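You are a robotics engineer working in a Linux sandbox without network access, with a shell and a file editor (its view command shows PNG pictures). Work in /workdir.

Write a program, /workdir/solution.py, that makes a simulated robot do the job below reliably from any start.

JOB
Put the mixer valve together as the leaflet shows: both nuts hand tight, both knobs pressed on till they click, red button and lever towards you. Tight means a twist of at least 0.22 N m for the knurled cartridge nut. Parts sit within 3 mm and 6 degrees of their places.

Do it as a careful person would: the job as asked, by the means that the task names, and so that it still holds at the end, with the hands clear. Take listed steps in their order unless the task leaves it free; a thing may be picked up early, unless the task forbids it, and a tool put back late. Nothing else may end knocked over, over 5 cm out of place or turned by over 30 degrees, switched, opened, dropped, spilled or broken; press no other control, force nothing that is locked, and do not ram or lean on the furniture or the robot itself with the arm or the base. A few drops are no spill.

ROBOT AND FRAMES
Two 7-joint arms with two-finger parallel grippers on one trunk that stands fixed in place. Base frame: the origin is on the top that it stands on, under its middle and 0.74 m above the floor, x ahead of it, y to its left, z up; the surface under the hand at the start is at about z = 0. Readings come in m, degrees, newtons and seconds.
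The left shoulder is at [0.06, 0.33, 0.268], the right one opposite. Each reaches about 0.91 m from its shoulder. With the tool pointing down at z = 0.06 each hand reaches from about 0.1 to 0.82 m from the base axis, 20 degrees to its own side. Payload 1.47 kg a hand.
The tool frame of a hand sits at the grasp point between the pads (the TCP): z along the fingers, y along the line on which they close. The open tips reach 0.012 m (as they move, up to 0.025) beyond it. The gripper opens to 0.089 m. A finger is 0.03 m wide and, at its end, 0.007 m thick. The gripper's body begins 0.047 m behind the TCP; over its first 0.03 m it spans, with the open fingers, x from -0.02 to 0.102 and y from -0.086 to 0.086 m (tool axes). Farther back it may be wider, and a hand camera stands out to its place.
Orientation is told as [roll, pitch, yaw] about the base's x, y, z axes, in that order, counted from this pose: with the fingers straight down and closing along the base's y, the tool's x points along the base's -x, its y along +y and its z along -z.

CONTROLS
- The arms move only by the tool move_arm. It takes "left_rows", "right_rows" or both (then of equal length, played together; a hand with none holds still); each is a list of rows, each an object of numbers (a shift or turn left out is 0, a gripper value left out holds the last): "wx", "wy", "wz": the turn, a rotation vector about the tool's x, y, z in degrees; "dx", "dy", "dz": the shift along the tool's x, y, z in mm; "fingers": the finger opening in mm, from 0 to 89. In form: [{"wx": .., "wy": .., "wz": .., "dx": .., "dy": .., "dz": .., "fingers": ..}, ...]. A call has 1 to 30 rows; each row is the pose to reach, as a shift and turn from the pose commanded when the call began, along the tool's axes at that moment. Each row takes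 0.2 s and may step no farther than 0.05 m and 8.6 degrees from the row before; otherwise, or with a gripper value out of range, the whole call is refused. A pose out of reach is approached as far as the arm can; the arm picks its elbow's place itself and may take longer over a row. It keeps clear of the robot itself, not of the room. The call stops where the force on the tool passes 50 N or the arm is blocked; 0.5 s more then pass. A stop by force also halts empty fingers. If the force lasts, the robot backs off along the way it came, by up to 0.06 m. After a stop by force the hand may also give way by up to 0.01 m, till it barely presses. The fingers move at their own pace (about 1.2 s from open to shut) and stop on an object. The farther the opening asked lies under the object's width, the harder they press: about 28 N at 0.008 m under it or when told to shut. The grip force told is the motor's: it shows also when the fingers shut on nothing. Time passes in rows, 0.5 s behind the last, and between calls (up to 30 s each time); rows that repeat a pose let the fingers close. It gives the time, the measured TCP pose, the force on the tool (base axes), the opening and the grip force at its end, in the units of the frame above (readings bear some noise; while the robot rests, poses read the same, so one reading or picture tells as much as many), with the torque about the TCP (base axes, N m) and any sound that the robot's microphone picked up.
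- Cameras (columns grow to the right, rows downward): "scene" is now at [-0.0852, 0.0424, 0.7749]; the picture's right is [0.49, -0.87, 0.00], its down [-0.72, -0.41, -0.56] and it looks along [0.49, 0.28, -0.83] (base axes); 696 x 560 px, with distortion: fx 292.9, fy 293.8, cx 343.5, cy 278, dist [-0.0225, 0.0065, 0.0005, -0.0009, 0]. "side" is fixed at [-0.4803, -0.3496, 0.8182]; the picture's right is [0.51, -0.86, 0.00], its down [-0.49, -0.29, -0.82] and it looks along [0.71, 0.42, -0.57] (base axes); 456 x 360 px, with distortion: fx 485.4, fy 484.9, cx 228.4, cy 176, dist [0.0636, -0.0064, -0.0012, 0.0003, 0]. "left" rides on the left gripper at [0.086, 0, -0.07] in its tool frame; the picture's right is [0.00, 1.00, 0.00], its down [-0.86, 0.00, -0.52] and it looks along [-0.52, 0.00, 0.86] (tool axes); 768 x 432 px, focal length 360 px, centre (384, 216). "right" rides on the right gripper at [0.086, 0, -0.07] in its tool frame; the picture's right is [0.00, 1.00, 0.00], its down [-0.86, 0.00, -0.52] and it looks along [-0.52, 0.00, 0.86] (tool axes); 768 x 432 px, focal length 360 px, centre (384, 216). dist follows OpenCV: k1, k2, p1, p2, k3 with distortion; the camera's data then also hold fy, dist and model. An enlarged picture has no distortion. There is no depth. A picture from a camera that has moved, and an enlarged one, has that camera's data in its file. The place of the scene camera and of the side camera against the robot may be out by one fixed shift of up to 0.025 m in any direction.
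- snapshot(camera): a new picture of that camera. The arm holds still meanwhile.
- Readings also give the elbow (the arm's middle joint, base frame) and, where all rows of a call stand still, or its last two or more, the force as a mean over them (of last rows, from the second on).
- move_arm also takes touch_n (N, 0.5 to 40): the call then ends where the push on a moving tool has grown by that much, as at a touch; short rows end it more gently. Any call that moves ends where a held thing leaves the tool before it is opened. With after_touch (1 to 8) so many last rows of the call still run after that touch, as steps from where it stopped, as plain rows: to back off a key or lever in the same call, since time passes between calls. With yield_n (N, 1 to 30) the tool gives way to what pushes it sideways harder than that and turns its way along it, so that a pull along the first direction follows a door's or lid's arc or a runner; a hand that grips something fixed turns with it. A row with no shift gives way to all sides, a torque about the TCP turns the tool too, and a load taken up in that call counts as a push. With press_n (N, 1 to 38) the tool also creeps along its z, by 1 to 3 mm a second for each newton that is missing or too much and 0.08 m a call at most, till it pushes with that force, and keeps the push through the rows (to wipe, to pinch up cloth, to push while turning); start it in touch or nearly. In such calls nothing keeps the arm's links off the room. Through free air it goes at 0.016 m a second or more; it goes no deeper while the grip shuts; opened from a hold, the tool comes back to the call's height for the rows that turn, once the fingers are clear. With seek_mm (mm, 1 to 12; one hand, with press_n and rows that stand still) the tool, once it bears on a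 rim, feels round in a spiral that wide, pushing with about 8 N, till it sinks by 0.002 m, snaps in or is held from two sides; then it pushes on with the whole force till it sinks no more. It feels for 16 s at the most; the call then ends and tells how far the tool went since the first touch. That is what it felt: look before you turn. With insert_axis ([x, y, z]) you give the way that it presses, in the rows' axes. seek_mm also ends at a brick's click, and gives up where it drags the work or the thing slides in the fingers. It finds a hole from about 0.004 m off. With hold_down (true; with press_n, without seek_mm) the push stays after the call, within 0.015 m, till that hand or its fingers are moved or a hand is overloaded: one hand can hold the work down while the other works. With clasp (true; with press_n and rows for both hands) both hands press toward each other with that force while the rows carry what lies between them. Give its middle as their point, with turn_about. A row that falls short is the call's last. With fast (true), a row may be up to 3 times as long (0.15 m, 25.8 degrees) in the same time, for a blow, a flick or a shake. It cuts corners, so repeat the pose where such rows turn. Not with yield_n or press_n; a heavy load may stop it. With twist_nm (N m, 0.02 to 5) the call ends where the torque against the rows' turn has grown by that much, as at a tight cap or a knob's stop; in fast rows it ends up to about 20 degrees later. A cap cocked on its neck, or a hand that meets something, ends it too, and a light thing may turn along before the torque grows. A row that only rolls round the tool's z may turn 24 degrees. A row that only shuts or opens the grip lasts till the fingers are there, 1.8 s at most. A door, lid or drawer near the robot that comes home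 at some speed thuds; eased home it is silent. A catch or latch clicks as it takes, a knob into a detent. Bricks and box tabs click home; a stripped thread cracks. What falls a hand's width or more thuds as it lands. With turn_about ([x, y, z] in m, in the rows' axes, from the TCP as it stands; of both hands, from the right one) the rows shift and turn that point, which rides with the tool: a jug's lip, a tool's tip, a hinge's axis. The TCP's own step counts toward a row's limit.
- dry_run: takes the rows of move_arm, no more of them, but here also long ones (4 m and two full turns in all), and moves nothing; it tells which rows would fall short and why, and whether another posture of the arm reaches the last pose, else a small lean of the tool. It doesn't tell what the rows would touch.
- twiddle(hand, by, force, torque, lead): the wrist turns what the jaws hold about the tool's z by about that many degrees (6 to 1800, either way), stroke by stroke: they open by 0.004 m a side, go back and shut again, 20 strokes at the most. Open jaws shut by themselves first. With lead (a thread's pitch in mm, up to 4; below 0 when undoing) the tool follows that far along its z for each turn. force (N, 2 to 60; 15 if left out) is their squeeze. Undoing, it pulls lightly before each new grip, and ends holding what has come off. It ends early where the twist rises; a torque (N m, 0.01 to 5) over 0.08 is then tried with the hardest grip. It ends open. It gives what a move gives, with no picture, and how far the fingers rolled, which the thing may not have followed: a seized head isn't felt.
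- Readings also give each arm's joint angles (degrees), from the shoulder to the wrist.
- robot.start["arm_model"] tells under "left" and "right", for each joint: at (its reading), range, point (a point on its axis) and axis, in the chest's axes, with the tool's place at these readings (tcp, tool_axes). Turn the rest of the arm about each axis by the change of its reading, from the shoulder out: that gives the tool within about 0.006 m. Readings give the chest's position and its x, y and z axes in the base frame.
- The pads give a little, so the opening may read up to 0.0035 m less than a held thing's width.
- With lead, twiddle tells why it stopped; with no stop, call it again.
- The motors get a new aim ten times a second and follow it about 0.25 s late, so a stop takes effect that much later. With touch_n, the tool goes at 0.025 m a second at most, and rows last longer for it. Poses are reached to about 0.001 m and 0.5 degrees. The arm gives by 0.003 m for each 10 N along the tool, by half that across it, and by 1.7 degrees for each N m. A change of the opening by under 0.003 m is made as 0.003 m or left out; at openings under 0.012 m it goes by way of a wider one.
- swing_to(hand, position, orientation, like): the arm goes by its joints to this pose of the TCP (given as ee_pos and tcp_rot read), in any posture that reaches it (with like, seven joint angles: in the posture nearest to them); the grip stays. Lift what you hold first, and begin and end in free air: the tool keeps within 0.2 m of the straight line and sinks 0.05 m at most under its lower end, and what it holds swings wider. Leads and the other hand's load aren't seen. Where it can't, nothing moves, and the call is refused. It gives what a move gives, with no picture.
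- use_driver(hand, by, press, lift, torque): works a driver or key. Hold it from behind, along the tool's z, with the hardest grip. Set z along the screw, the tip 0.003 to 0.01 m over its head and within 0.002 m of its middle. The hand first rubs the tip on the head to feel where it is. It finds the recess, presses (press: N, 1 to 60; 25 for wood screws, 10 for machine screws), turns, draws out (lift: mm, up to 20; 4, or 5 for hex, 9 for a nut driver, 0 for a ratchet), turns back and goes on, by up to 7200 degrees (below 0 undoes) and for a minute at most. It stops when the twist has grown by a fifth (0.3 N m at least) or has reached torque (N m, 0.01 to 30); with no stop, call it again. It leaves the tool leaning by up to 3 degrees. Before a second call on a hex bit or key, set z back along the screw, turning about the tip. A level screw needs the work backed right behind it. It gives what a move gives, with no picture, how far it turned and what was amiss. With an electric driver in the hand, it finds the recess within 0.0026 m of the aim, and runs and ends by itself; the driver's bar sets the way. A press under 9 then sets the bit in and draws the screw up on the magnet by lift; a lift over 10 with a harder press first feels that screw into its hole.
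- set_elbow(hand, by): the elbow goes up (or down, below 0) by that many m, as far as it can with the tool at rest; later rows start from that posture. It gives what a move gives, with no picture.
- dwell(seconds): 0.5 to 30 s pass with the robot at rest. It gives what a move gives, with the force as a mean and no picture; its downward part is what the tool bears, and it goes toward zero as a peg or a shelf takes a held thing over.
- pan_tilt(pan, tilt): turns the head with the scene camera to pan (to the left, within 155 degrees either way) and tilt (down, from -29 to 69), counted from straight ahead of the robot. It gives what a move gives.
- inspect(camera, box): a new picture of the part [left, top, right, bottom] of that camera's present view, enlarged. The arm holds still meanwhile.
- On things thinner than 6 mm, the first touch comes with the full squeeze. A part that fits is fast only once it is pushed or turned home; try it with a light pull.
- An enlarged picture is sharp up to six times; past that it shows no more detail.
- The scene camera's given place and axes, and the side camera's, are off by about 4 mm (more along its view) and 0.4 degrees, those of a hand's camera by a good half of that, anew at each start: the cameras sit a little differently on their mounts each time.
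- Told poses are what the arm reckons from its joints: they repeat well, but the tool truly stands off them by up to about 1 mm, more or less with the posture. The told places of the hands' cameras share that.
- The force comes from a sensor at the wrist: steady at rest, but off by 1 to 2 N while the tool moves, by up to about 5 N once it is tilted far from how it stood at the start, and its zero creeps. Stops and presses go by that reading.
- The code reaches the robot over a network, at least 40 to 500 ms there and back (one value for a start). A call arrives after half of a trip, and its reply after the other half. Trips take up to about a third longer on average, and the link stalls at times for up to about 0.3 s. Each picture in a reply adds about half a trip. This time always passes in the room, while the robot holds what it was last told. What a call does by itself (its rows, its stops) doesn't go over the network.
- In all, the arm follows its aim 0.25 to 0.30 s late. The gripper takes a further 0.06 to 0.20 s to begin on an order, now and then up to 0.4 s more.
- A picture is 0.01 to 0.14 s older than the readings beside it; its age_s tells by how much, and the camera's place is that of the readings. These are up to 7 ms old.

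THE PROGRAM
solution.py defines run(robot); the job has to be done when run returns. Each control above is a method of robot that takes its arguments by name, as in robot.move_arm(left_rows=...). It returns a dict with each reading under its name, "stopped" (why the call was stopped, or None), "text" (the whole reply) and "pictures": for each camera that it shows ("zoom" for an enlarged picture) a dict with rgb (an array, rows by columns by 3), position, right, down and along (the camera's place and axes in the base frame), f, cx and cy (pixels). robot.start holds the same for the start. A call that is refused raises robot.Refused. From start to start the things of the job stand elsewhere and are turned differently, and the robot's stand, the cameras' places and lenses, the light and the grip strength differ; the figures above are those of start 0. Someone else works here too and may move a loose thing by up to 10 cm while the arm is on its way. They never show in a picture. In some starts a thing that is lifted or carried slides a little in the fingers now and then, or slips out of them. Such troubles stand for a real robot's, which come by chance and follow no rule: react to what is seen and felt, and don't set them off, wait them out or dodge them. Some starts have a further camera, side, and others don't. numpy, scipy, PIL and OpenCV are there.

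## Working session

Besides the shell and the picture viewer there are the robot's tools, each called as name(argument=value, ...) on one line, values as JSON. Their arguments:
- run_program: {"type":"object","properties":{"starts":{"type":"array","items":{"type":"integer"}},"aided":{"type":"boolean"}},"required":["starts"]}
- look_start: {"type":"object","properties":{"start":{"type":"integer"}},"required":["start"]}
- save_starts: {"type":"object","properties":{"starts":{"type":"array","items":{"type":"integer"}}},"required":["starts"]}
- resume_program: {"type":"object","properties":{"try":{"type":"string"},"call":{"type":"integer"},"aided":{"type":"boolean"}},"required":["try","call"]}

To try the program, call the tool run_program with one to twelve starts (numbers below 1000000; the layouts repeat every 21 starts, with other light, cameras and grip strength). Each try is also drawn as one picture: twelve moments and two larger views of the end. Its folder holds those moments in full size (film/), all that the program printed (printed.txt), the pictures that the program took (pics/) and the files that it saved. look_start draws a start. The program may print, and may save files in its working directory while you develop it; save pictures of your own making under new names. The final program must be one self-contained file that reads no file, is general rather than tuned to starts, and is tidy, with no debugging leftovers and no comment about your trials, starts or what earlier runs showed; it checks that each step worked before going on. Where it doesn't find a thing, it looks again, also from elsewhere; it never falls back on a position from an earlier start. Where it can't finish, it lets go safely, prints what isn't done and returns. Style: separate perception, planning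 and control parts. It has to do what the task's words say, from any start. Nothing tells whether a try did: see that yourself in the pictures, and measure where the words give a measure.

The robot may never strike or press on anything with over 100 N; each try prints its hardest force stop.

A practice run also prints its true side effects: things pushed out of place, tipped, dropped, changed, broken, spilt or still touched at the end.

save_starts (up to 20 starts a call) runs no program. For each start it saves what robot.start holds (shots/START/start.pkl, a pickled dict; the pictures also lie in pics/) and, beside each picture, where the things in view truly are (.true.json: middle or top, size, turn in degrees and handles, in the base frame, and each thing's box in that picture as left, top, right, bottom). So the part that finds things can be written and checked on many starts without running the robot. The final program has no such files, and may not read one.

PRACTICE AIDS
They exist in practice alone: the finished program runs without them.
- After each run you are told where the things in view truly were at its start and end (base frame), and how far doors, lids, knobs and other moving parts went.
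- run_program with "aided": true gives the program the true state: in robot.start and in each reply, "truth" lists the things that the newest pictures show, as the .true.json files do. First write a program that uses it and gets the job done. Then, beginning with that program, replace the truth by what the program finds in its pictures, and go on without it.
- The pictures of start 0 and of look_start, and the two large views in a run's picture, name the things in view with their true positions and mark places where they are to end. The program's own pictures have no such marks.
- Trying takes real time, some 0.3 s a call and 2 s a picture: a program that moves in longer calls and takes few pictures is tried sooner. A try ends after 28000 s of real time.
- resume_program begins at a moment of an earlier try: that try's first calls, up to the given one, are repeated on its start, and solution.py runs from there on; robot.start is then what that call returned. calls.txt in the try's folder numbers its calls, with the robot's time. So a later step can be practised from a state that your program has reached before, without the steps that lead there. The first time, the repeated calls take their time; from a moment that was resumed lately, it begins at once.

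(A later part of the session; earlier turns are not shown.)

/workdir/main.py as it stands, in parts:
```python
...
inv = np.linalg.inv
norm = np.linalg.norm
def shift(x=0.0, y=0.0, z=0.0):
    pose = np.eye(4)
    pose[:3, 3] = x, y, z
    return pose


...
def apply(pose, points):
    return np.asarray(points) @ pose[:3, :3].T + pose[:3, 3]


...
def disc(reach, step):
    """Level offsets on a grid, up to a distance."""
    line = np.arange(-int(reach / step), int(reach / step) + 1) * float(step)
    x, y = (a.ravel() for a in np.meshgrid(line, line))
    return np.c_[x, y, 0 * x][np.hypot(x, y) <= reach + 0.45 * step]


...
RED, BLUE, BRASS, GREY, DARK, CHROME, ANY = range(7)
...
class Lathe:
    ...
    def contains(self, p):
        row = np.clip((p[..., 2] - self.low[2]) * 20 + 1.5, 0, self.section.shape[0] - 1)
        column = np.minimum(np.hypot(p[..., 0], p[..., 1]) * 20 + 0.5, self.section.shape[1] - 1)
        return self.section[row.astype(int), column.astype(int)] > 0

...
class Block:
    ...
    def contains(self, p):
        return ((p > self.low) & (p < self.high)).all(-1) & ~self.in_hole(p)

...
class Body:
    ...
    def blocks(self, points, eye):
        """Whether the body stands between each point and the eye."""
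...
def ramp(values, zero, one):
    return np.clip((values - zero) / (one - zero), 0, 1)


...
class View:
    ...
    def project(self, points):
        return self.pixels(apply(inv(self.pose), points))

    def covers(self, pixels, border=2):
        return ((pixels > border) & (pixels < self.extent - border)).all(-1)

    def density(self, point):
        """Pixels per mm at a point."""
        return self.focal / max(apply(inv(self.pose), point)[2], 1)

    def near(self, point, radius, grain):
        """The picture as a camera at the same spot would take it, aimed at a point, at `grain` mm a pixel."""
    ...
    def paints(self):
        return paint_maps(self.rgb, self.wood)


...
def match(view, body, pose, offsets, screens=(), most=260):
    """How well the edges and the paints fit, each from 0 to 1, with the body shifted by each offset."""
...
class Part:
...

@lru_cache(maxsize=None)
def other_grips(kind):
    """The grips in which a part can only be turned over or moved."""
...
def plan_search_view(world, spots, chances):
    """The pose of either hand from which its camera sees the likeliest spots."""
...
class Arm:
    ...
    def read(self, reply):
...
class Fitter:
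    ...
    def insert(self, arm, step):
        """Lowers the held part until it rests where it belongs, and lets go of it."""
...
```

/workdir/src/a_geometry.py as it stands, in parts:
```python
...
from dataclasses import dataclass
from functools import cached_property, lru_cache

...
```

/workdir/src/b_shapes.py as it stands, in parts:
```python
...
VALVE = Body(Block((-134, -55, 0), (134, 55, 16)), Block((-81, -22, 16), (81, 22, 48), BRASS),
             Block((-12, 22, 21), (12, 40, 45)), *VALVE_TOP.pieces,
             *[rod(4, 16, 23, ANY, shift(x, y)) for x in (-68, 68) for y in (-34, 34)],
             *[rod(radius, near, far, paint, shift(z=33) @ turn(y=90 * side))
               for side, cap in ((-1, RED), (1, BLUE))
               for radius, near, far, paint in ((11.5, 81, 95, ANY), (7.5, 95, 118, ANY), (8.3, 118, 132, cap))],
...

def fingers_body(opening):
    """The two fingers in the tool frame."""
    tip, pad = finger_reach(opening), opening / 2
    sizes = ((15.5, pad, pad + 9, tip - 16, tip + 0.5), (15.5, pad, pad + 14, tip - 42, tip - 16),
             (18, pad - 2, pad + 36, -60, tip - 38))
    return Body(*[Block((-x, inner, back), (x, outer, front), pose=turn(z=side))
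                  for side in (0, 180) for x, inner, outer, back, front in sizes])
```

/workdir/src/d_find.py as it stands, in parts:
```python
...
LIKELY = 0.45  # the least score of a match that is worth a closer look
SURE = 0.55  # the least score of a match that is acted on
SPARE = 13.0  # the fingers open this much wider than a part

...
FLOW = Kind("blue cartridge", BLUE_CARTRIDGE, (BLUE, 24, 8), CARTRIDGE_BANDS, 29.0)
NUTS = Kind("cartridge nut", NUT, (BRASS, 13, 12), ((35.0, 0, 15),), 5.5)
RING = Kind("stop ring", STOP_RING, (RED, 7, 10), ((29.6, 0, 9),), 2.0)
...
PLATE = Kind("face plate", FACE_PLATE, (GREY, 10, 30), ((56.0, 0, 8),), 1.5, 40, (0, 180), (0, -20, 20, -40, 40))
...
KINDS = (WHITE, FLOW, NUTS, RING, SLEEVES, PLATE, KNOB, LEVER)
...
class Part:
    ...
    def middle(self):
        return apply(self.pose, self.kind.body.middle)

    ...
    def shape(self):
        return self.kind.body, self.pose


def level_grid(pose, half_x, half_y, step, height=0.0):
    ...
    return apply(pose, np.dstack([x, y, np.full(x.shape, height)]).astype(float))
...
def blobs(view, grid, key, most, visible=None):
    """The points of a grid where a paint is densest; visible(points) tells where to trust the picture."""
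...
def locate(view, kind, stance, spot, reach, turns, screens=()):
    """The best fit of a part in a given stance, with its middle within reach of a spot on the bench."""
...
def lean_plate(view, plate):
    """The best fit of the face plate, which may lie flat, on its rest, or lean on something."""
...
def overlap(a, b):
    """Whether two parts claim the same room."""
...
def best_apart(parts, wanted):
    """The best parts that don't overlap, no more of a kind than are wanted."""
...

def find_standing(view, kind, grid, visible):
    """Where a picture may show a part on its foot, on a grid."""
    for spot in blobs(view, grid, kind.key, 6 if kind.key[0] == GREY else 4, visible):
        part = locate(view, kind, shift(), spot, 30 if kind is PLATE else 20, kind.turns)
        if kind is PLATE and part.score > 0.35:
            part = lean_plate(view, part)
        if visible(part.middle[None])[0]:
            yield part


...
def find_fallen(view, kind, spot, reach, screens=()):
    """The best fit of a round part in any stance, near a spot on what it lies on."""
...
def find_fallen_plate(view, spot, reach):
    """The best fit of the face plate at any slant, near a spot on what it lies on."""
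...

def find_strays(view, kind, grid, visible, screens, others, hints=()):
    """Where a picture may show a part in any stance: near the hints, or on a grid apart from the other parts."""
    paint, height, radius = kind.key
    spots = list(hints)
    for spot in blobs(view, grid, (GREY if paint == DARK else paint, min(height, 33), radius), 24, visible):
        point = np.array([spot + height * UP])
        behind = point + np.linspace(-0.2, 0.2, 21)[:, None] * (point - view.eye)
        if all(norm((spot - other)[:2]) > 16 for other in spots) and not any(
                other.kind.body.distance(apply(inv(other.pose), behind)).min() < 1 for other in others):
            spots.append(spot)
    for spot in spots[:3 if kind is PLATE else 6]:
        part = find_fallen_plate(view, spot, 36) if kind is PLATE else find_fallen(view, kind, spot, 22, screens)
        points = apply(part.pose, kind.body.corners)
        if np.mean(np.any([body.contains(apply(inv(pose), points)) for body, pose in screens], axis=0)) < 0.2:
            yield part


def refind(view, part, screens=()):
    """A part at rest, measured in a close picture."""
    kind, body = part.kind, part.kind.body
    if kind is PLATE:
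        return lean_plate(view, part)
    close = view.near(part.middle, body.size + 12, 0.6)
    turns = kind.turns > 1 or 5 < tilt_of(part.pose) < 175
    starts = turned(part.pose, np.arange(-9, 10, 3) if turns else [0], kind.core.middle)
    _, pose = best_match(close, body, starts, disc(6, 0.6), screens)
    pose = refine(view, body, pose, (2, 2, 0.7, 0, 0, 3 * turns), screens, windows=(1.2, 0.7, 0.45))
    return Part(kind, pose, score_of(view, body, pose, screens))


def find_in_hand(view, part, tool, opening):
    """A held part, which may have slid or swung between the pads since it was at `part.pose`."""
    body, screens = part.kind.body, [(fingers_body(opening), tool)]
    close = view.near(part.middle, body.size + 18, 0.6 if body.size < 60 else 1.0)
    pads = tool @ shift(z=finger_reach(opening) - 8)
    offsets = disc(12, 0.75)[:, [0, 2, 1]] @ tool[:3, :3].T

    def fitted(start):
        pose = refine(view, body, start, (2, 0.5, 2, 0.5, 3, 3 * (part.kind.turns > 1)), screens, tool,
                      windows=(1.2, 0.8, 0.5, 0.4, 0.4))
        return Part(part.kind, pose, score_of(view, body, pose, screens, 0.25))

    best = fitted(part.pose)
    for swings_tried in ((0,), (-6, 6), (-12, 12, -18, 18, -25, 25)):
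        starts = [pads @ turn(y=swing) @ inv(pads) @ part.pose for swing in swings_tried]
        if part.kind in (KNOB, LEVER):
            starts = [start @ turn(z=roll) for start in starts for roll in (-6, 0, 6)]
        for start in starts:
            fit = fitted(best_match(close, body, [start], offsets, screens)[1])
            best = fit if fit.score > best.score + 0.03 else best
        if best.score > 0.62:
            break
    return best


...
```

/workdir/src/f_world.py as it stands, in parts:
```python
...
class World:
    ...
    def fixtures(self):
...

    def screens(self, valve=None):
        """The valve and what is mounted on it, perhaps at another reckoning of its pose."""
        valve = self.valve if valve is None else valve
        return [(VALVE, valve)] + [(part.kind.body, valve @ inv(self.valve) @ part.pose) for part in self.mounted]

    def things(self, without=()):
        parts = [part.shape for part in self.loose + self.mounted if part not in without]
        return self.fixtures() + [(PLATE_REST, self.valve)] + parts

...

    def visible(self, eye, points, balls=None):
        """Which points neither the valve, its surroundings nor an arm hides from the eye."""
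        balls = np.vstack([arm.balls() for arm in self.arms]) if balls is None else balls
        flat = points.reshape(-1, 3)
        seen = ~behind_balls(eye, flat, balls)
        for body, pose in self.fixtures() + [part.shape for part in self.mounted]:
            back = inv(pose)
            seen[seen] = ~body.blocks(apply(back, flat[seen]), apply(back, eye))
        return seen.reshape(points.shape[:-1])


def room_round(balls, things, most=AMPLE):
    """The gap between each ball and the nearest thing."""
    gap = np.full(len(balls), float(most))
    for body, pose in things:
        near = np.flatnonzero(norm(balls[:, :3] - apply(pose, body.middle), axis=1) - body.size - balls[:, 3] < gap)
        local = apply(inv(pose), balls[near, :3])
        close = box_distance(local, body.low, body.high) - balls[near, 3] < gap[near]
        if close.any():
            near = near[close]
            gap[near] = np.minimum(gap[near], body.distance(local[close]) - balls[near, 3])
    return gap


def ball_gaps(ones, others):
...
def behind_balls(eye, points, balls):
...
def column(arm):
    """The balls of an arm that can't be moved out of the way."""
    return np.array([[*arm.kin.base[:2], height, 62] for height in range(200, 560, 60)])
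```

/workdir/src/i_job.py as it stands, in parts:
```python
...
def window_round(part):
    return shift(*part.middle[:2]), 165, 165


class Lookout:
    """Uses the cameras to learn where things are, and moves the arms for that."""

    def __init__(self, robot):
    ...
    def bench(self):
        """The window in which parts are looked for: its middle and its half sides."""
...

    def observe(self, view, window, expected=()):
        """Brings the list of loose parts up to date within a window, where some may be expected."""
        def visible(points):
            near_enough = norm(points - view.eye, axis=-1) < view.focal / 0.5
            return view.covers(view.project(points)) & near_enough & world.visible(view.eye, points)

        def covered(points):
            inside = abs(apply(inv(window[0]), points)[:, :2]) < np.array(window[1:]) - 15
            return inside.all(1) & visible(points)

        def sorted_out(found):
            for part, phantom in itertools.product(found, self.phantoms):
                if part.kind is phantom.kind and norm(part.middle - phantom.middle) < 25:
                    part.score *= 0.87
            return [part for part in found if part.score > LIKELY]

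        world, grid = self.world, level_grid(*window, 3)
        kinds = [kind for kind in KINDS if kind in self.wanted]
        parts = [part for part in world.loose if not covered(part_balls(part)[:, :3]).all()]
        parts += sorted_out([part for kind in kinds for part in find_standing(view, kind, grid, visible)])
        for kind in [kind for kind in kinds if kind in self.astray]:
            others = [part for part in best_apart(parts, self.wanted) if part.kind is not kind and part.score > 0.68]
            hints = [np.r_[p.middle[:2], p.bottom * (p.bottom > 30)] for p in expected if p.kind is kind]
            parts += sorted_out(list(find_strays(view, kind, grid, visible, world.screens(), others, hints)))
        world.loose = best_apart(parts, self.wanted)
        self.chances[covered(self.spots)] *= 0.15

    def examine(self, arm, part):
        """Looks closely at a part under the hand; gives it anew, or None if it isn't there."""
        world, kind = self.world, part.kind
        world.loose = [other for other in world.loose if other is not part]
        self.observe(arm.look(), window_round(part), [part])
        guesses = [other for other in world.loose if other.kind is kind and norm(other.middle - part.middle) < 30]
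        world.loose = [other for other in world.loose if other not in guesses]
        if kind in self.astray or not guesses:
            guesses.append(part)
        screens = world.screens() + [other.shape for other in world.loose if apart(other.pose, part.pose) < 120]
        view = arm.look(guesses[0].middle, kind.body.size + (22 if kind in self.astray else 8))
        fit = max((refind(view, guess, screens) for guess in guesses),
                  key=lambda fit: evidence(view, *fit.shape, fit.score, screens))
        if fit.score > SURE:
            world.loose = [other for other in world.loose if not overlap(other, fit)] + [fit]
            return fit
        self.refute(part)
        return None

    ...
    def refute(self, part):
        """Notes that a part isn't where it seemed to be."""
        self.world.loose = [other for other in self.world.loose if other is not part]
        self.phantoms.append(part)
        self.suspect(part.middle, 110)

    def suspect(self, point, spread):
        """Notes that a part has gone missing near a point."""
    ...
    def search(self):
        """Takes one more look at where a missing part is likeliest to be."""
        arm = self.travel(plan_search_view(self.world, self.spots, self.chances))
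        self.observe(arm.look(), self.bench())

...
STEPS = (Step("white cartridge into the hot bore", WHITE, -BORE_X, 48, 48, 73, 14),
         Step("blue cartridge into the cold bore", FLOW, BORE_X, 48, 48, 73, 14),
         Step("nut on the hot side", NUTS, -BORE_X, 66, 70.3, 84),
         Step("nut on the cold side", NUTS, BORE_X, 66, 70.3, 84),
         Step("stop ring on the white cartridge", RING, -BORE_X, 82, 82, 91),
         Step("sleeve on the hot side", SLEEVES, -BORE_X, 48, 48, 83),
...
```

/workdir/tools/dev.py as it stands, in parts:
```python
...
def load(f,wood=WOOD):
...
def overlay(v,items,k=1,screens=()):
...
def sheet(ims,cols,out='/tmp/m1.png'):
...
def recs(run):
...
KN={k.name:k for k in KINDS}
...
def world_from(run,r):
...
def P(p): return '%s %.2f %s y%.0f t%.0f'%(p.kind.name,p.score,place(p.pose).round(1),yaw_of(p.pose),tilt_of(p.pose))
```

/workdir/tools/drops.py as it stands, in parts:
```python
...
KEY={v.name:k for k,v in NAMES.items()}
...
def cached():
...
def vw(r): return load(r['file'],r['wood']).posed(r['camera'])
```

```bash
cd /workdir; python3 - <<'E'
p='src/f_world.py';s=open(p).read()
a=s.index('    def screens(');b=s.index('    def things(')
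s=s[:a]+'''    def fingers(self):
        return [(fingers_body(round(arm.opening)), arm.pose) for arm in self.arms]

    def screens(self, valve=None):
        """The fingers, the valve and what is mounted on it, perhaps at another reckoning of its pose."""
        valve = self.valve if valve is None else valve
        mounted = [(part.kind.body, valve @ inv(self.valve) @ part.pose) for part in self.mounted]
        return self.fingers() + [(VALVE, valve)] + mounted

'''+s[b:]
s=s.replace('''        balls = np.vstack([arm.balls() for arm in self.arms]) if balls is None else balls
        flat = points.reshape(-1, 3)
        seen = ~behind_balls(eye, flat, balls)
        for body, pose in self.fixtures() + [part.shape for part in self.mounted]:
''','''        things = self.fixtures() + [part.shape for part in self.mounted]
        if balls is None:
            balls, things = np.vstack([arm.balls() for arm in self.arms]), things + self.fingers()
        flat = points.reshape(-1, 3)
        seen = ~behind_balls(eye, flat, balls)
        for body, pose in things:
''')
s=s.replace("height, 62] for height","height, 58] for height")
open(p,'w').write(s)
p='src/b_shapes.py';s=open(p).read()
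s=s.replace("def fingers_body(opening):","@lru_cache(maxsize=None)\ndef fingers_body(opening):")
open(p,'w').write(s)
p='src/d_find.py';s=open(p).read()
s=s.replace("[(fingers_body(opening), tool)]","[(fingers_body(round(opening, 1)), tool)]")
open(p,'w').write(s)
E
cat > /tmp/v2.py <<'E'
import sys;sys.path.insert(0,'/workdir/tools')
from dev import *
ims=[]
for run,n in (('019_start104',164),('019_start104',210),('019_start101',193),('019_start102',None)):
    r=[r for r in recs(run) if r['tag']=='observe' and r['view'] and (n is None or r['n']==n)][-1];v=r['view'];W=world_from(run,r)
    for a in W.arms:
        if a.hand==r['hand']: a.pose=r['tcp']
    u,w=np.meshgrid(np.arange(0,768,2),np.arange(0,432,2));rays=np.dstack([(u-384)/v.focal,(w-216)/v.focal,np.ones(u.shape)])@v.pose[:3,:3].T
    pts=v.eye+rays*np.clip((5-v.eye[2])/np.minimum(rays[...,2:],-1e-3),0,900)
    m=cv2.resize(W.visible(v.eye,pts).astype(np.uint8),(768,432),interpolation=0);im=v.rgb[:,:,::-1].copy();im[m==0]=im[m==0]*.6+[0,90,0];ims.append(im)
sheet(ims,2)
E
python3 /tmp/v2.py
```

```text
(no output)
```

View /tmp/m1.png

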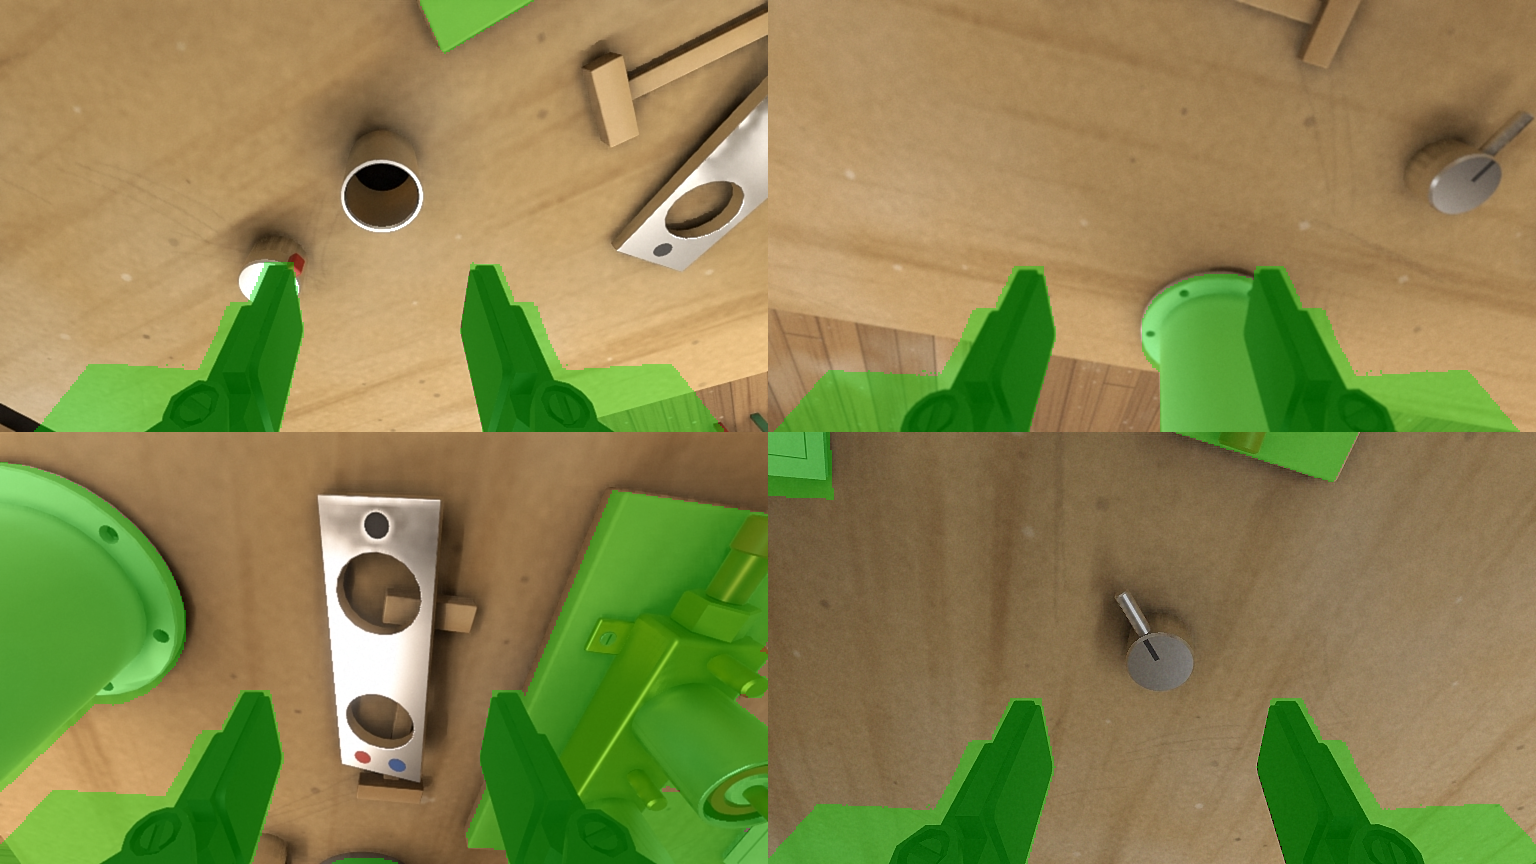

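```bash
cd /workdir; python3 - <<'E'
p='src/i_job.py';s=open(p).read()
a=s.index('    def observe(');b=s.index('    def examine(')
s=s[:a]+'''    def observe(self, view, window, expected=()):
        """Brings the list of loose parts up to date within a window, where some may be expected."""
        def visible(points):
            near_enough = norm(points - view.eye, axis=-1) < view.focal / 0.5
            return view.covers(view.project(points)) & near_enough & world.visible(view.eye, points)

        def in_sight(part):
            return visible(apply(part.pose, part.kind.body.corners)).mean()

        def credible(found):
            for part, phantom in itertools.product(found, self.phantoms):
                if part.kind is phantom.kind and norm(part.middle - phantom.middle) < 30:
                    part.score *= 0.87
            return [part for part in found if part.score > LIKELY and in_sight(part) > 0.5]

        world, grid, screens = self.world, level_grid(*window, 3), self.world.screens()
        kinds = [kind for kind in KINDS if kind in self.wanted]
        seen = credible([part for kind in kinds for part in find_standing(view, kind, grid, visible, screens)])
        for kind in [kind for kind in kinds if kind in self.astray]:
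            others = [part for part in best_apart(seen + world.loose, self.wanted) if part.score > 0.72]
            hints = [np.r_[p.middle[:2], p.bottom * (p.bottom > 30)] for p in expected if p.kind is kind]
            seen += credible(list(find_strays(view, kind, grid, visible, screens, others, hints)))
        for part in world.loose:
            if within(window, part.middle) and in_sight(part) > 0.6:
                if part.score > TRUSTED and not any(overlap(part, other) for other in seen):
                    self.suspect(part.middle, 110)
                part.score *= 0.62 if in_sight(part) > 0.95 else 0.85
        world.loose = best_apart([part for part in world.loose + seen if part.score > LIKELY], self.wanted)
        self.chances[within(window, self.spots) & visible(self.spots)] *= 0.15

'''+s[b:]
s=s.replace('''    return shift(*part.middle[:2]), 165, 165
''','''    return shift(*part.middle[:2]), 165, 165


def within(window, points):
    return (abs(apply(inv(window[0]), points)[..., :2]) < np.array(window[1:]) - 10).all(-1)
''')
s=s.replace('''        self.phantoms.append(part)
        self.suspect(part.middle, 110)
''','''        self.phantoms.append(part)
        if part.score > TRUSTED:
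            self.suspect(part.middle, 110)
''')
s=s.replace("plan_search_view(self.world, self.spots, self.chances))","plan_search_view(self.world, self.spots, self.chances * within(self.bench(), self.spots)))")
open(p,'w').write(s)
p='src/d_find.py';s=open(p).read()
s=s.replace('''SURE = 0.55  # the least score of a match that is acted on
''','''SURE = 0.55  # the least score of a close match that is acted on
TRUSTED = 0.65  # the least score of a match from afar that is seldom false
''')
s=s.replace('''def find_standing(view, kind, grid, visible):''','''def find_standing(view, kind, grid, visible, screens):''')
s=s.replace('''        part = locate(view, kind, shift(), spot, 30 if kind is PLATE else 20, kind.turns)
        if kind is PLATE and part.score > 0.35:
            part = lean_plate(view, part)
        if visible(part.middle[None])[0]:
            yield part
''','''        part = locate(view, kind, shift(), spot, 30 if kind is PLATE else 20, kind.turns)
        yield lean_plate(view, part) if kind is PLATE and part.score > 0.35 else part
''')
s=s.replace("def find_standing(view, kind, grid, visible, screens):","def find_standing(view, kind, grid, visible):")
open(p,'w').write(s)
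p='src/i_job.py';s=open(p).read()
s=s.replace("find_standing(view, kind, grid, visible, screens)","find_standing(view, kind, grid, visible)")
open(p,'w').write(s)
E
cat > /tmp/e1.py <<'E'
# observe on far drop samples: true/false scores
import sys;sys.path.insert(0,'/workdir/tools')
from dev import *
from drops import cached,vw,KEY
part=int(sys.argv[1]);tag=sys.argv[2];sel=[int(x) for x in sys.argv[3:]]
def lookout(run,r):
    W=world_from(run,r);lk=Lookout.__new__(Lookout);lk.world=W;lk.arms=W.arms;lk.wanted=[s.kind for s in STEPS];lk.astray=set();lk.phantoms=[]
    lk.spots=level_grid(W.valve,600,400,25,10).reshape(-1,3);lk.chances=np.ones(len(lk.spots))
    for a in W.arms:
        if a.hand==r['hand']: a.pose=r['tcp']
    return lk
if __name__=='__main__':
 out=[]
 for i,d in enumerate(cached()):
    if i%2!=part or (sel and i not in sel): continue
    k=d['kind'];r=d[tag];v=vw(r);lk=lookout(d['run'],r);W=lk.world;lk.astray={k};c=d['c']
    W.loose=[p for p in W.loose if p.kind is not k or lk.wanted.count(k)>1]
    got=[];o=M.best_apart
    def ba(parts,w): got[:]=parts;return o(parts,w)
    M.best_apart=ba;t=time.time();lk.observe(v,lk.bench());M.best_apart=o
    vis=bool(v.covers(v.project(c)) and W.visible(v.eye,c[None])[0])
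    T=[np.array(t['centre'])*1000 for t in d['zoom']['truth']+r['truth'] if KEY[k.name] in t['name']]
    mine=[p for p in got if p.kind is k]
    tr=[p.score for p in mine if norm(p.middle-c)<22];fa=[p for p in mine if min(norm(p.middle-x) for x in T)>=22]
    kept=any(p.kind is k and norm(p.middle-c)<22 for p in W.loose)
    print(i,KEY[k.name],'t%d'%d['t']['tilt'],'vis' if vis else 'HID','d%.0f'%norm(c-v.eye),'true %.2f'%max(tr,default=0),'' if kept else 'NOTKEPT','false',['%.2f'%p.score for p in fa],'%.0fs'%(time.time()-t),flush=True)
    out.append((i,[(p.kind.name,p.pose,p.score) for p in fa]))
 pickle.dump(out,open('/tmp/e1_%s%d.pkl'%(tag,part),'wb'))
E
python3 -c "import sys;sys.path.insert(0,'tools');import dev"; (timeout 570 python3 /tmp/e1.py 0 far > /tmp/o0.txt 2>&1 &  timeout 570 python3 /tmp/e1.py 1 far > /tmp/o1.txt 2>&1; wait); cat /tmp/o0.txt /tmp/o1.txt | sort -n | cut -c1-120
```

```text
0 nut t0 vis d325 true 0.93  false [] 7s
1 temperature t178 vis d369 true 0.75  false ['0.61', '0.61'] 45s
2 sleeve t0 HID d301 true 0.86  false ['0.64', '0.53'] 14s
3 blue t90 vis d346 true 0.72  false [] 12s
4 ring t0 vis d327 true 0.97  false [] 6s
5 plate t10 vis d334 true 0.81  false [] 19s
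6 white t90 vis d323 true 0.78  false ['0.53', '0.64', '0.66'] 17s
7 nut t180 vis d337 true 0.83  false [] 7s
8 blue t90 vis d386 true 0.68  false [] 15s
9 lever t180 vis d313 true 0.63  false ['0.63', '0.50', '0.47', '0.51', '0.58'] 42s
10 nut t0 vis d370 true 0.93  false [] 8s
11 temperature t0 vis d326 true 0.83  false ['0.63', '0.66'] 47s
12 sleeve t90 vis d343 true 0.89  false ['0.60', '0.68', '0.73', '0.59', '0.59'] 17s
13 blue t90 vis d312 true 0.62  false [] 11s
14 lever t60 vis d295 true 0.00 NOTKEPT false ['0.67', '0.50', '0.53', '0.51', '0.47', '0.55', '0.64', '0.65', '0.65', '
15 ring t0 vis d339 true 0.96  false [] 5s
16 white t90 vis d318 true 0.82  false ['0.64'] 25s
17 temperature t90 vis d318 true 0.57 NOTKEPT false ['0.56', '0.66', '0.54', '0.68'] 47s
18 sleeve t0 vis d359 true 0.83  false ['0.49', '0.69', '0.64', '0.66'] 16s
19 blue t90 vis d319 true 0.68  false ['0.57'] 14s
20 lever t180 vis d315 true 0.78  false ['0.47', '0.50', '0.69', '0.48', '0.75', '0.73', '0.71', '0.53'] 39s
21 ring t90 vis d382 true 0.88  false ['0.55'] 13s
22 white t90 vis d340 true 0.61 NOTKEPT false ['0.58', '0.45', '0.53', '0.62', '0.46'] 21s
23 nut t180 vis d355 true 0.78  false [] 13s
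24 sleeve t0 vis d313 true 0.87  false ['0.54', '0.57', '0.47'] 17s
25 blue t90 vis d335 true 0.58  false [] 13s
26 white t90 vis d311 true 0.00 NOTKEPT false ['0.51', '0.57', '0.64', '0.53', '0.61'] 32s
27 nut t90 vis d316 true 0.83  false [] 11s
28 temperature t0 vis d313 true 0.80  false ['0.64', '0.69', '0.61', '0.68', '0.59'] 42s
29 sleeve t90 vis d342 true 0.73 NOTKEPT false ['0.61', '0.81', '0.54'] 14s
30 lever t165 vis d299 true 0.00 NOTKEPT false ['0.60', '0.52', '0.53', '0.54', '0.73', '0.56', '0.60', '0.70'] 41s
31 ring t14 vis d332 true 0.96  false [] 7s
32 white t90 vis d361 true 0.79  false ['0.56'] 25s
33 nut t0 vis d359 true 0.94  false [] 9s
34 sleeve t0 vis d310 true 0.91  false ['0.74', '0.62'] 14s
35 blue t90 vis d400 true 0.57  false [] 7s
36 lever t90 vis d304 true 0.60 NOTKEPT false ['0.47', '0.53', '0.63', '0.52', '0.64', '0.57'] 37s
37 ring t0 vis d344 true 0.95  false [] 5s
38 white t90 vis d380 true 0.69  false ['0.62', '0.66', '0.68'] 26s
39 nut t0 vis d424 true 0.90  false ['0.55'] 13s
40 temperature t90 vis d369 true 0.00 NOTKEPT false ['0.51', '0.74', '0.61', '0.62', '0.75'] 44s
41 sleeve t0 vis d308 true 0.92  false ['0.62', '0.60', '0.67', '0.51', '0.65'] 17s
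42 blue t90 vis d352 true 0.86  false [] 11s
43 ring t0 vis d326 true 0.99  false [] 6s
44 nut t180 vis d329 true 0.85  false [] 8s
45 temperature t0 vis d331 true 0.76  false ['0.67', '0.58', '0.65', '0.71', '0.75'] 59s
46 sleeve t180 vis d333 true 0.90  false ['0.73'] 15s
47 blue t90 vis d321 true 0.63  false [] 14s
48 plate t24 vis d353 true 0.59  false [] 17s
49 white t90 vis d341 true 0.71  false ['0.48', '0.54'] 24s
50 nut t146 vis d310 true 0.93  false [] 6s
51 sleeve t95 vis d307 true 0.73 NOTKEPT false ['0.47', '0.75', '0.63'] 14s
53 ring t180 vis d369 true 0.94  false ['0.46'] 8s
55 white t90 vis d337 true 0.68 NOTKEPT false ['0.63', '0.55', '0.58', '0.70', '0.52'] 24s
```

```bash
cd /workdir; cat > /tmp/e2.py <<'E'
import sys;sys.path.insert(0,'/workdir/tools')
from dev import *
from drops import cached,vw,KEY
sys.path.insert(0,'/tmp');sel=[int(x) for x in sys.argv[2:]];part=int(sys.argv[1]);sys.argv=sys.argv[:1]+['0','far']
from e1 import lookout
D=cached();res=[]
for i in sel:
    d=D[i];k=d['kind'];r=d['far'];v=vw(r);lk=lookout(d['run'],r);W=lk.world;lk.astray={k};c=d['c']
    W.loose=[p for p in W.loose if p.kind is not k or lk.wanted.count(k)>1]
    got=[];o=M.best_apart
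    def ba(parts,w): got[:]=parts;return o(parts,w)
    M.best_apart=ba;lk.observe(v,lk.bench());M.best_apart=o
    T=[np.array(t['centre'])*1000 for t in d['zoom']['truth']+r['truth'] if KEY[k.name] in t['name']]
    res+=[(i,p.kind.name,p.pose,p.score,min(norm(p.middle-x) for x in T)<22) for p in got if p.kind is k and p.score>.58]
pickle.dump(res,open('/tmp/e2_%d.pkl'%part,'wb'))
E
python3 /tmp/e2.py 0 12 20 28 38 29 51 34 & python3 /tmp/e2.py 1 11 17 30 40 45 55 6; wait
cat > /tmp/e3.py <<'E'
import sys;sys.path.insert(0,'/workdir/tools')
from dev import *
from drops import cached,vw,KEY
D=cached();ims=[]
for i,n,pose,s,true in sum([pickle.load(open('/tmp/e2_%d.pkl'%k,'rb')) for k in (0,1)],[]):
    p=Part(KN[n],pose,s);v=vw(D[i]['far']).near(p.middle,55,55/66)
    im=overlay(v,[(p.kind.body,pose,'',(0,255,0) if true else (255,0,255))]);cv2.putText(im,'%d %s %.2f z%.0f'%(i,n[:2],s,p.bottom),(2,12),0,.42,(255,255,0),1,cv2.LINE_AA);ims.append(im)
sheet(ims,11)
E
python3 /tmp/e3.py
```

```text
(no output)
```

View /tmp/m1.png

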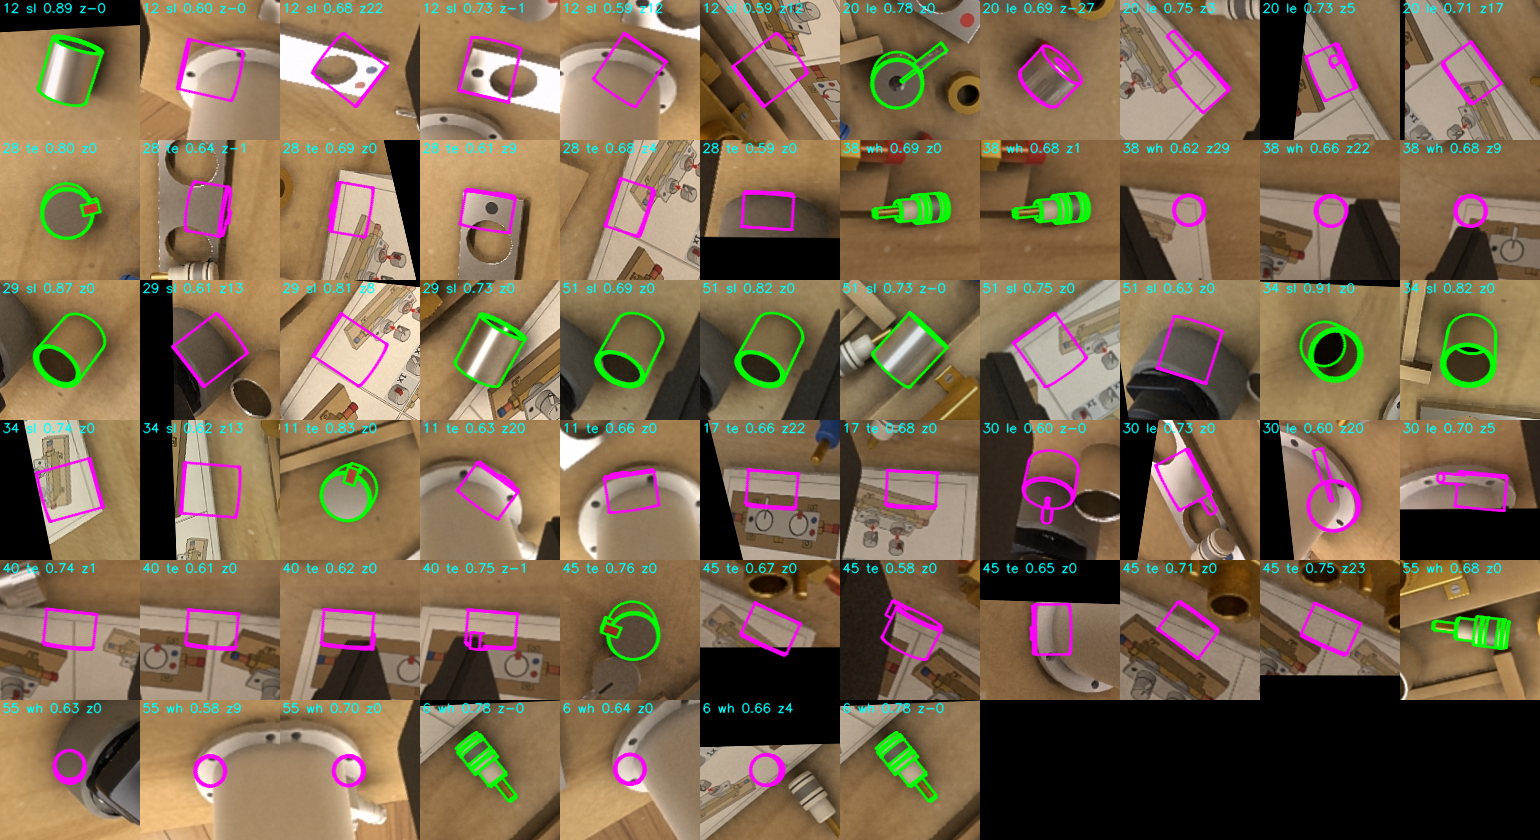

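```bash
cd /workdir; python3 - <<'E'
p='src/f_world.py';s=open(p).read()
a=s.index('    def visible(');b=s.index('def room_round')
s=s[:a]+'''    def visible(self, eye, points, balls=None):
        """Which points neither the valve, its surroundings nor an arm (given as balls) hides from the eye."""
        things = self.fixtures() + [part.shape for part in self.mounted]
        if balls is None:
            return unhidden(eye, points, things + self.fingers(), np.vstack([arm.balls() for arm in self.arms]))
        return unhidden(eye, points, things, balls)

    def bare(self, eye, points, parts):
        """Which points have no grey thing behind them: leaflet, robot, wall or one of some parts."""
        ground = eye + (points - eye) * (eye[2] - 1) / np.maximum(eye[2] - points[..., 2:], 1)
        things = self.fixtures()[1:] + self.fingers() + [part.shape for part in parts]
        return unhidden(eye, ground, things, np.vstack([arm.balls() for arm in self.arms]))


def unhidden(eye, points, things, balls):
    flat = points.reshape(-1, 3)
    seen = ~behind_balls(eye, flat, balls)
    for body, pose in things:
        back = inv(pose)
        seen[seen] = ~body.blocks(apply(back, flat[seen]), apply(back, eye))
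    return seen.reshape(points.shape[:-1])


'''+s[b:]
open(p,'w').write(s)
p='src/d_find.py';s=open(p).read()
a=s.index('def find_strays');b=s.index('def refind')
s=s[:a]+'''def find_strays(view, kind, grid, visible, bare, screens, hints=()):
    """Where a picture may show a part in any stance, near the hints or on a grid.

    A grey part is only convincing where bare(points) tells that nothing grey is behind it.
    """
    paint, height, radius = kind.key
    grey = paint in (GREY, DARK)
    spots = list(hints)
    for spot in blobs(view, grid, (GREY if grey else paint, min(height, 33), radius), 12,
                      lambda points: visible(points) & bare(points) if grey else visible(points)):
        if all(norm((spot - other)[:2]) > 16 for other in spots):
            spots.append(spot)
    for spot in spots[:3 if kind is PLATE else 5]:
        part = find_fallen_plate(view, spot, 36) if kind is PLATE else find_fallen(view, kind, spot, 22, screens)
        points = apply(part.pose, kind.body.corners)
        part.score *= 0.72 + 0.28 * ramp(bare(points).mean(), 0.3, 0.75) if grey else 1
        if np.mean(np.any([body.contains(apply(inv(pose), points)) for body, pose in screens], axis=0)) < 0.2:
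            yield part


'''+s[b:]
open(p,'w').write(s)
p='src/i_job.py';s=open(p).read()
s=s.replace('''            others = [part for part in best_apart(seen + world.loose, self.wanted) if part.score > 0.72]
''','''            others = [p for p in best_apart(seen + world.loose, self.wanted) if p.kind is not kind and p.score > 0.72]
            bare = partial(world.bare, view.eye, parts=others)
''').replace("find_strays(view, kind, grid, visible, screens, others, hints)","find_strays(view, kind, grid, visible, bare, screens, hints)")
open(p,'w').write(s)
p='src/a_geometry.py';s=open(p).read()
s=s.replace("from functools import cached_property, lru_cache","from functools import cached_property, lru_cache, partial")
open(p,'w').write(s)
p='/tmp/e1.py';s=open(p).read()
s=s.replace("    k=d['kind'];r=d[tag]","    if d['kind'] in (NUTS,RING,FLOW): continue\n    k=d['kind'];r=d[tag]")
s=s.replace("lk.observe(v,lk.bench())","lk.wanted=[x for x in lk.wanted];lk.observe(v,lk.bench())")
s=s.replace("['%.2f'%p.score for p in fa]","' '.join('%.2f'%p.score+('' if min(norm(p.middle-np.array(t['centre'])*1000) for t in d['zoom']['truth']+r['truth'])>25 else '*') for p in fa)")
open(p,'w').write(s)
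E
python3 -c "import sys;sys.path.insert(0,'tools');import dev"; (timeout 570 python3 /tmp/e1.py 0 far > /tmp/o0.txt 2>&1 &  timeout 570 python3 /tmp/e1.py 1 far > /tmp/o1.txt 2>&1; wait); cat /tmp/o0.txt /tmp/o1.txt | sort -n | cut -c1-120
```

```text
1 temperature t178 vis d369 true 0.75  false 0.57 0.47 26s
2 sleeve t0 HID d301 true 0.86  false 0.47 0.65 13s
5 plate t10 vis d334 true 0.82  false  25s
6 white t90 vis d323 true 0.78  false 0.50* 0.47 17s
9 lever t180 vis d313 true 0.63  false 0.63* 0.50 0.47 0.51 0.58 30s
11 temperature t0 vis d326 true 0.83  false 0.46 36s
12 sleeve t90 vis d343 true 0.89  false 0.73 0.73 0.68 19s
14 lever t60 vis d295 true 0.00 NOTKEPT false 0.67* 0.50* 0.53 0.51 0.47 0.55 0.64* 0.72 0.70 0.62 0.50 30s
16 white t90 vis d318 true 0.82  false 0.59 21s
17 temperature t90 vis d318 true 0.57  false 0.56 0.54* 33s
18 sleeve t0 vis d359 true 0.83  false 0.49* 0.69 0.65 16s
20 lever t180 vis d315 true 0.83  false 0.47* 0.50 0.69* 0.48 0.53 0.55 37s
22 white t90 vis d340 true 0.61  false 0.46 0.48 0.47 22s
24 sleeve t0 vis d313 true 0.87  false 0.54 0.46 0.47 0.47 16s
26 white t90 vis d311 true 0.52  false  18s
28 temperature t0 vis d313 true 0.80  false 0.64* 0.61 0.63 31s
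29 sleeve t90 vis d342 true 0.63  false  14s
30 lever t165 vis d299 true 0.88  false 0.60 0.52* 0.54* 0.73 0.47 37s
32 white t90 vis d361 true 0.79  false 0.56 25s
34 sleeve t0 vis d310 true 0.91  false 0.69 0.45 0.74 16s
36 lever t90 vis d304 true 0.60 NOTKEPT false 0.47 0.53 0.63 0.64 0.75 34s
38 white t90 vis d380 true 0.69  false  10s
40 temperature t90 vis d369 true 0.00 NOTKEPT false 0.51* 19s
41 sleeve t0 vis d308 true 0.92  false 0.62 0.60* 0.65 17s
45 temperature t0 vis d331 true 0.78  false 0.48 55s
46 sleeve t180 vis d333 true 0.90  false 0.73 0.68* 0.57 6s
48 plate t24 vis d353 true 0.89  false  9s
49 white t90 vis d341 true 0.71  false 0.54* 20s
51 sleeve t95 vis d307 true 0.73  false 0.47 0.52* 0.50 13s
52 lever t90 HID d298 true 0.00 NOTKEPT false 0.50* 0.54 0.47 0.70* 0.61 21s
54 plate t4 vis d334 true 0.78  false  9s
55 white t90 vis d337 true 0.68  false 0.48 21s
57 temperature t178 vis d329 true 0.75  false 0.61 36s
58 sleeve t180 vis d351 true 0.89  false 0.55* 7s
61 plate t5 vis d336 true 0.80  false  21s
62 white t90 vis d312 true 0.56  false  9s
```

```bash
cd /workdir; cat > /tmp/e3.py <<'E'
import sys;sys.path.insert(0,'/workdir/tools')
from dev import *
from drops import cached,vw,KEY
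D=cached();ims=[]
for i,L in sum([pickle.load(open('/tmp/e1_far%d.pkl'%k,'rb')) for k in (0,1)],[]):
  for n,pose,s in L:
    if s<.6: continue
    p=Part(KN[n],pose,s);v=vw(D[i]['far']).near(p.middle,55,55/66)
    im=overlay(v,[(p.kind.body,pose,'',(255,0,255))]);cv2.putText(im,'%d %s %.2f z%.0f'%(i,n[:2],s,p.bottom),(2,12),0,.42,(255,255,0),1,cv2.LINE_AA);ims.append(im)
for i in (14,36,40,52,17,26,62,9):
    im=overlay(vw(D[i]['far']).near(D[i]['c'],55,55/66),[]);cv2.putText(im,'%d true'%i,(2,12),0,.42,(0,255,0),1,cv2.LINE_AA);ims.append(im)
sheet(ims,11)
E
python3 /tmp/e3.py
```

```text
(no output)
```

View /tmp/m1.png

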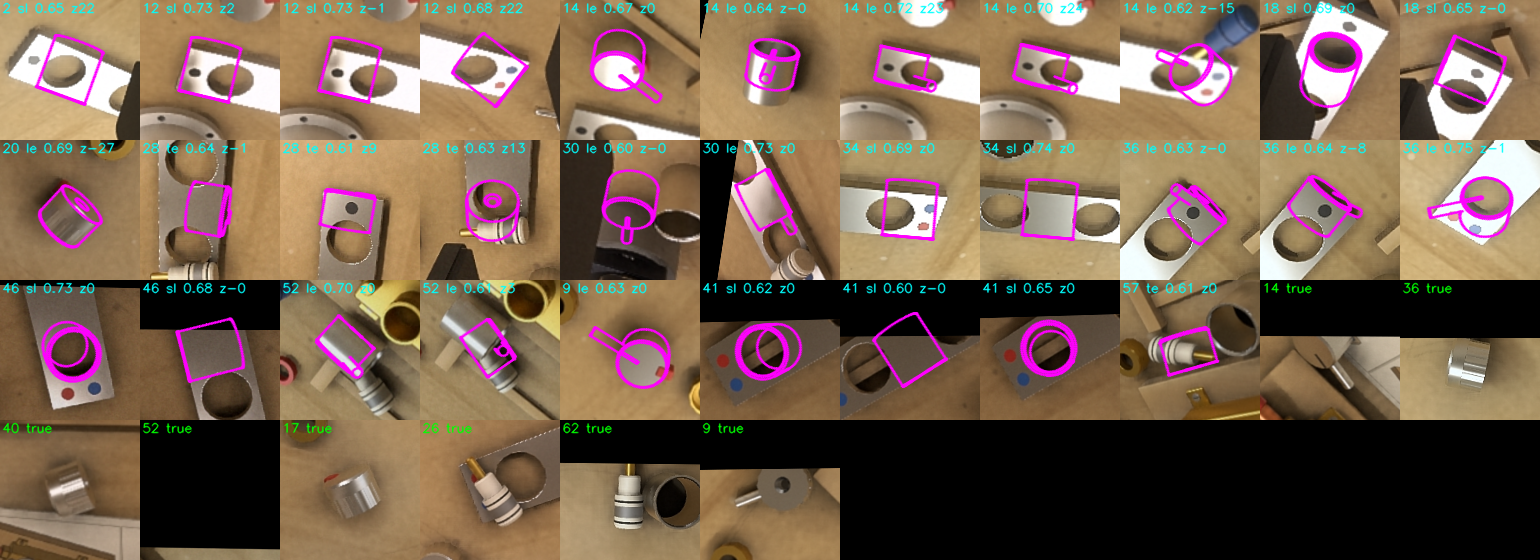

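```bash
cd /workdir; cat > /tmp/d3.py <<'E'
import sys;sys.path.insert(0,'/workdir/tools')
from dev import *
from drops import cached,vw,KEY
sys.path.insert(0,'/tmp');sel=[int(x) for x in sys.argv[1:]];sys.argv=sys.argv[:1]+['0','far']
from e1 import lookout
D=cached();ims=[]
for i in sel:
    d=D[i];k=d['kind'];r=d['far'];v=vw(r);lk=lookout(d['run'],r);W=lk.world;c=d['c']
    pts=c+disc(20,5);print(i,W.visible(v.eye,pts).mean(),W.bare(v.eye,pts,[]).mean())
    grid=level_grid(*lk.bench(),3)
    B=blobs(v,grid,(GREY,29,12),12,lambda p:W.visible(v.eye,p)&W.bare(v.eye,p,[])&v.covers(v.project(p)));print(norm((B-c)[:,:2],axis=1).round())
    p=find_fallen(v,k,c*[1,1,0],22,W.screens());print(P(p),norm(p.middle-c))
    for tag in ('far','near','zoom'):
        v=vw(d[tag]);p=find_fallen(v,k,c*[1,1,0],22,W.screens()[2:]);n=v.near(c,45,.4);print(tag,P(p),match(v.near(c,60,max(.6,.9/v.density(c))),k.body,p.pose,np.zeros((1,3))).ravel())
        ims+=[overlay(n,[p.shape])]
    ims.append(cv2.cvtColor((n.paints[GREY]*255).astype(np.uint8),cv2.COLOR_GRAY2BGR))
sheet(ims,8)
E
python3 /tmp/d3.py 40 36 17 52
```

```text
40 1.0 0.9508196721311475
[234. 125.   5. 252. 350. 182.  47.  54. 482. 305. 275. 195.]
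temperature knob 0.33 [510.1 253.2  20.7] y-68 t90 3.7428652904449464
far temperature knob 0.33 [510.1 253.2  20.7] y-68 t90 [0.34 0.31]
near temperature knob 0.77 [486.9 256.4  20.7] y24 t90 [0.58 0.99]
zoom temperature knob 0.77 [486.8 256.7  20.5] y25 t90 [0.59 1.  ]
36 1.0 1.0
[ 13. 128. 407. 112. 229. 168. 203. 539. 585. 269. 240. 256.]
lever knob 0.65 [480.1 411.1  20.6] y-12 t90 10.630203086929193
far lever knob 0.65 [480.1 411.1  20.6] y-12 t90 [0.4  0.99]
near lever knob 0.73 [474.4 384.8  20.5] y167 t90 [0.51 0.99]
zoom lever knob 0.74 [474.7 384.6  20.5] y168 t90 [0.51 0.98]
17 1.0 1.0
[  5. 201. 173. 230. 214. 118. 295. 335. 323. 337. 408. 404.]
temperature knob 0.59 [356.2 348.8  20.7] y77 t90 2.229719599921757
far temperature knob 0.59 [356.2 348.8  20.7] y77 t90 [0.3  0.99]
near temperature knob 0.61 [384.6 345.3  20.6] y-95 t90 [0.42 0.91]
zoom temperature knob 0.65 [384.3 345.3  20.7] y-96 t90 [0.44 0.9 ]
52 1.0 0.6721311475409836
[224. 323. 349. 253. 178. 391. 290. 238. 414. 478. 339. 235.]
lever knob 0.09 [562.   90.3  18.3] y-71 t44 37.369520516728016
far lever knob 0.09 [562.   90.3  18.3] y-71 t44 [0.   0.37]
near lever knob 0.77 [548.6 108.3  20.7] y-37 t90 [0.59 0.99]
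zoom lever knob 0.81 [548.8 108.2  20.9] y-36 t90 [0.65 0.99]
```

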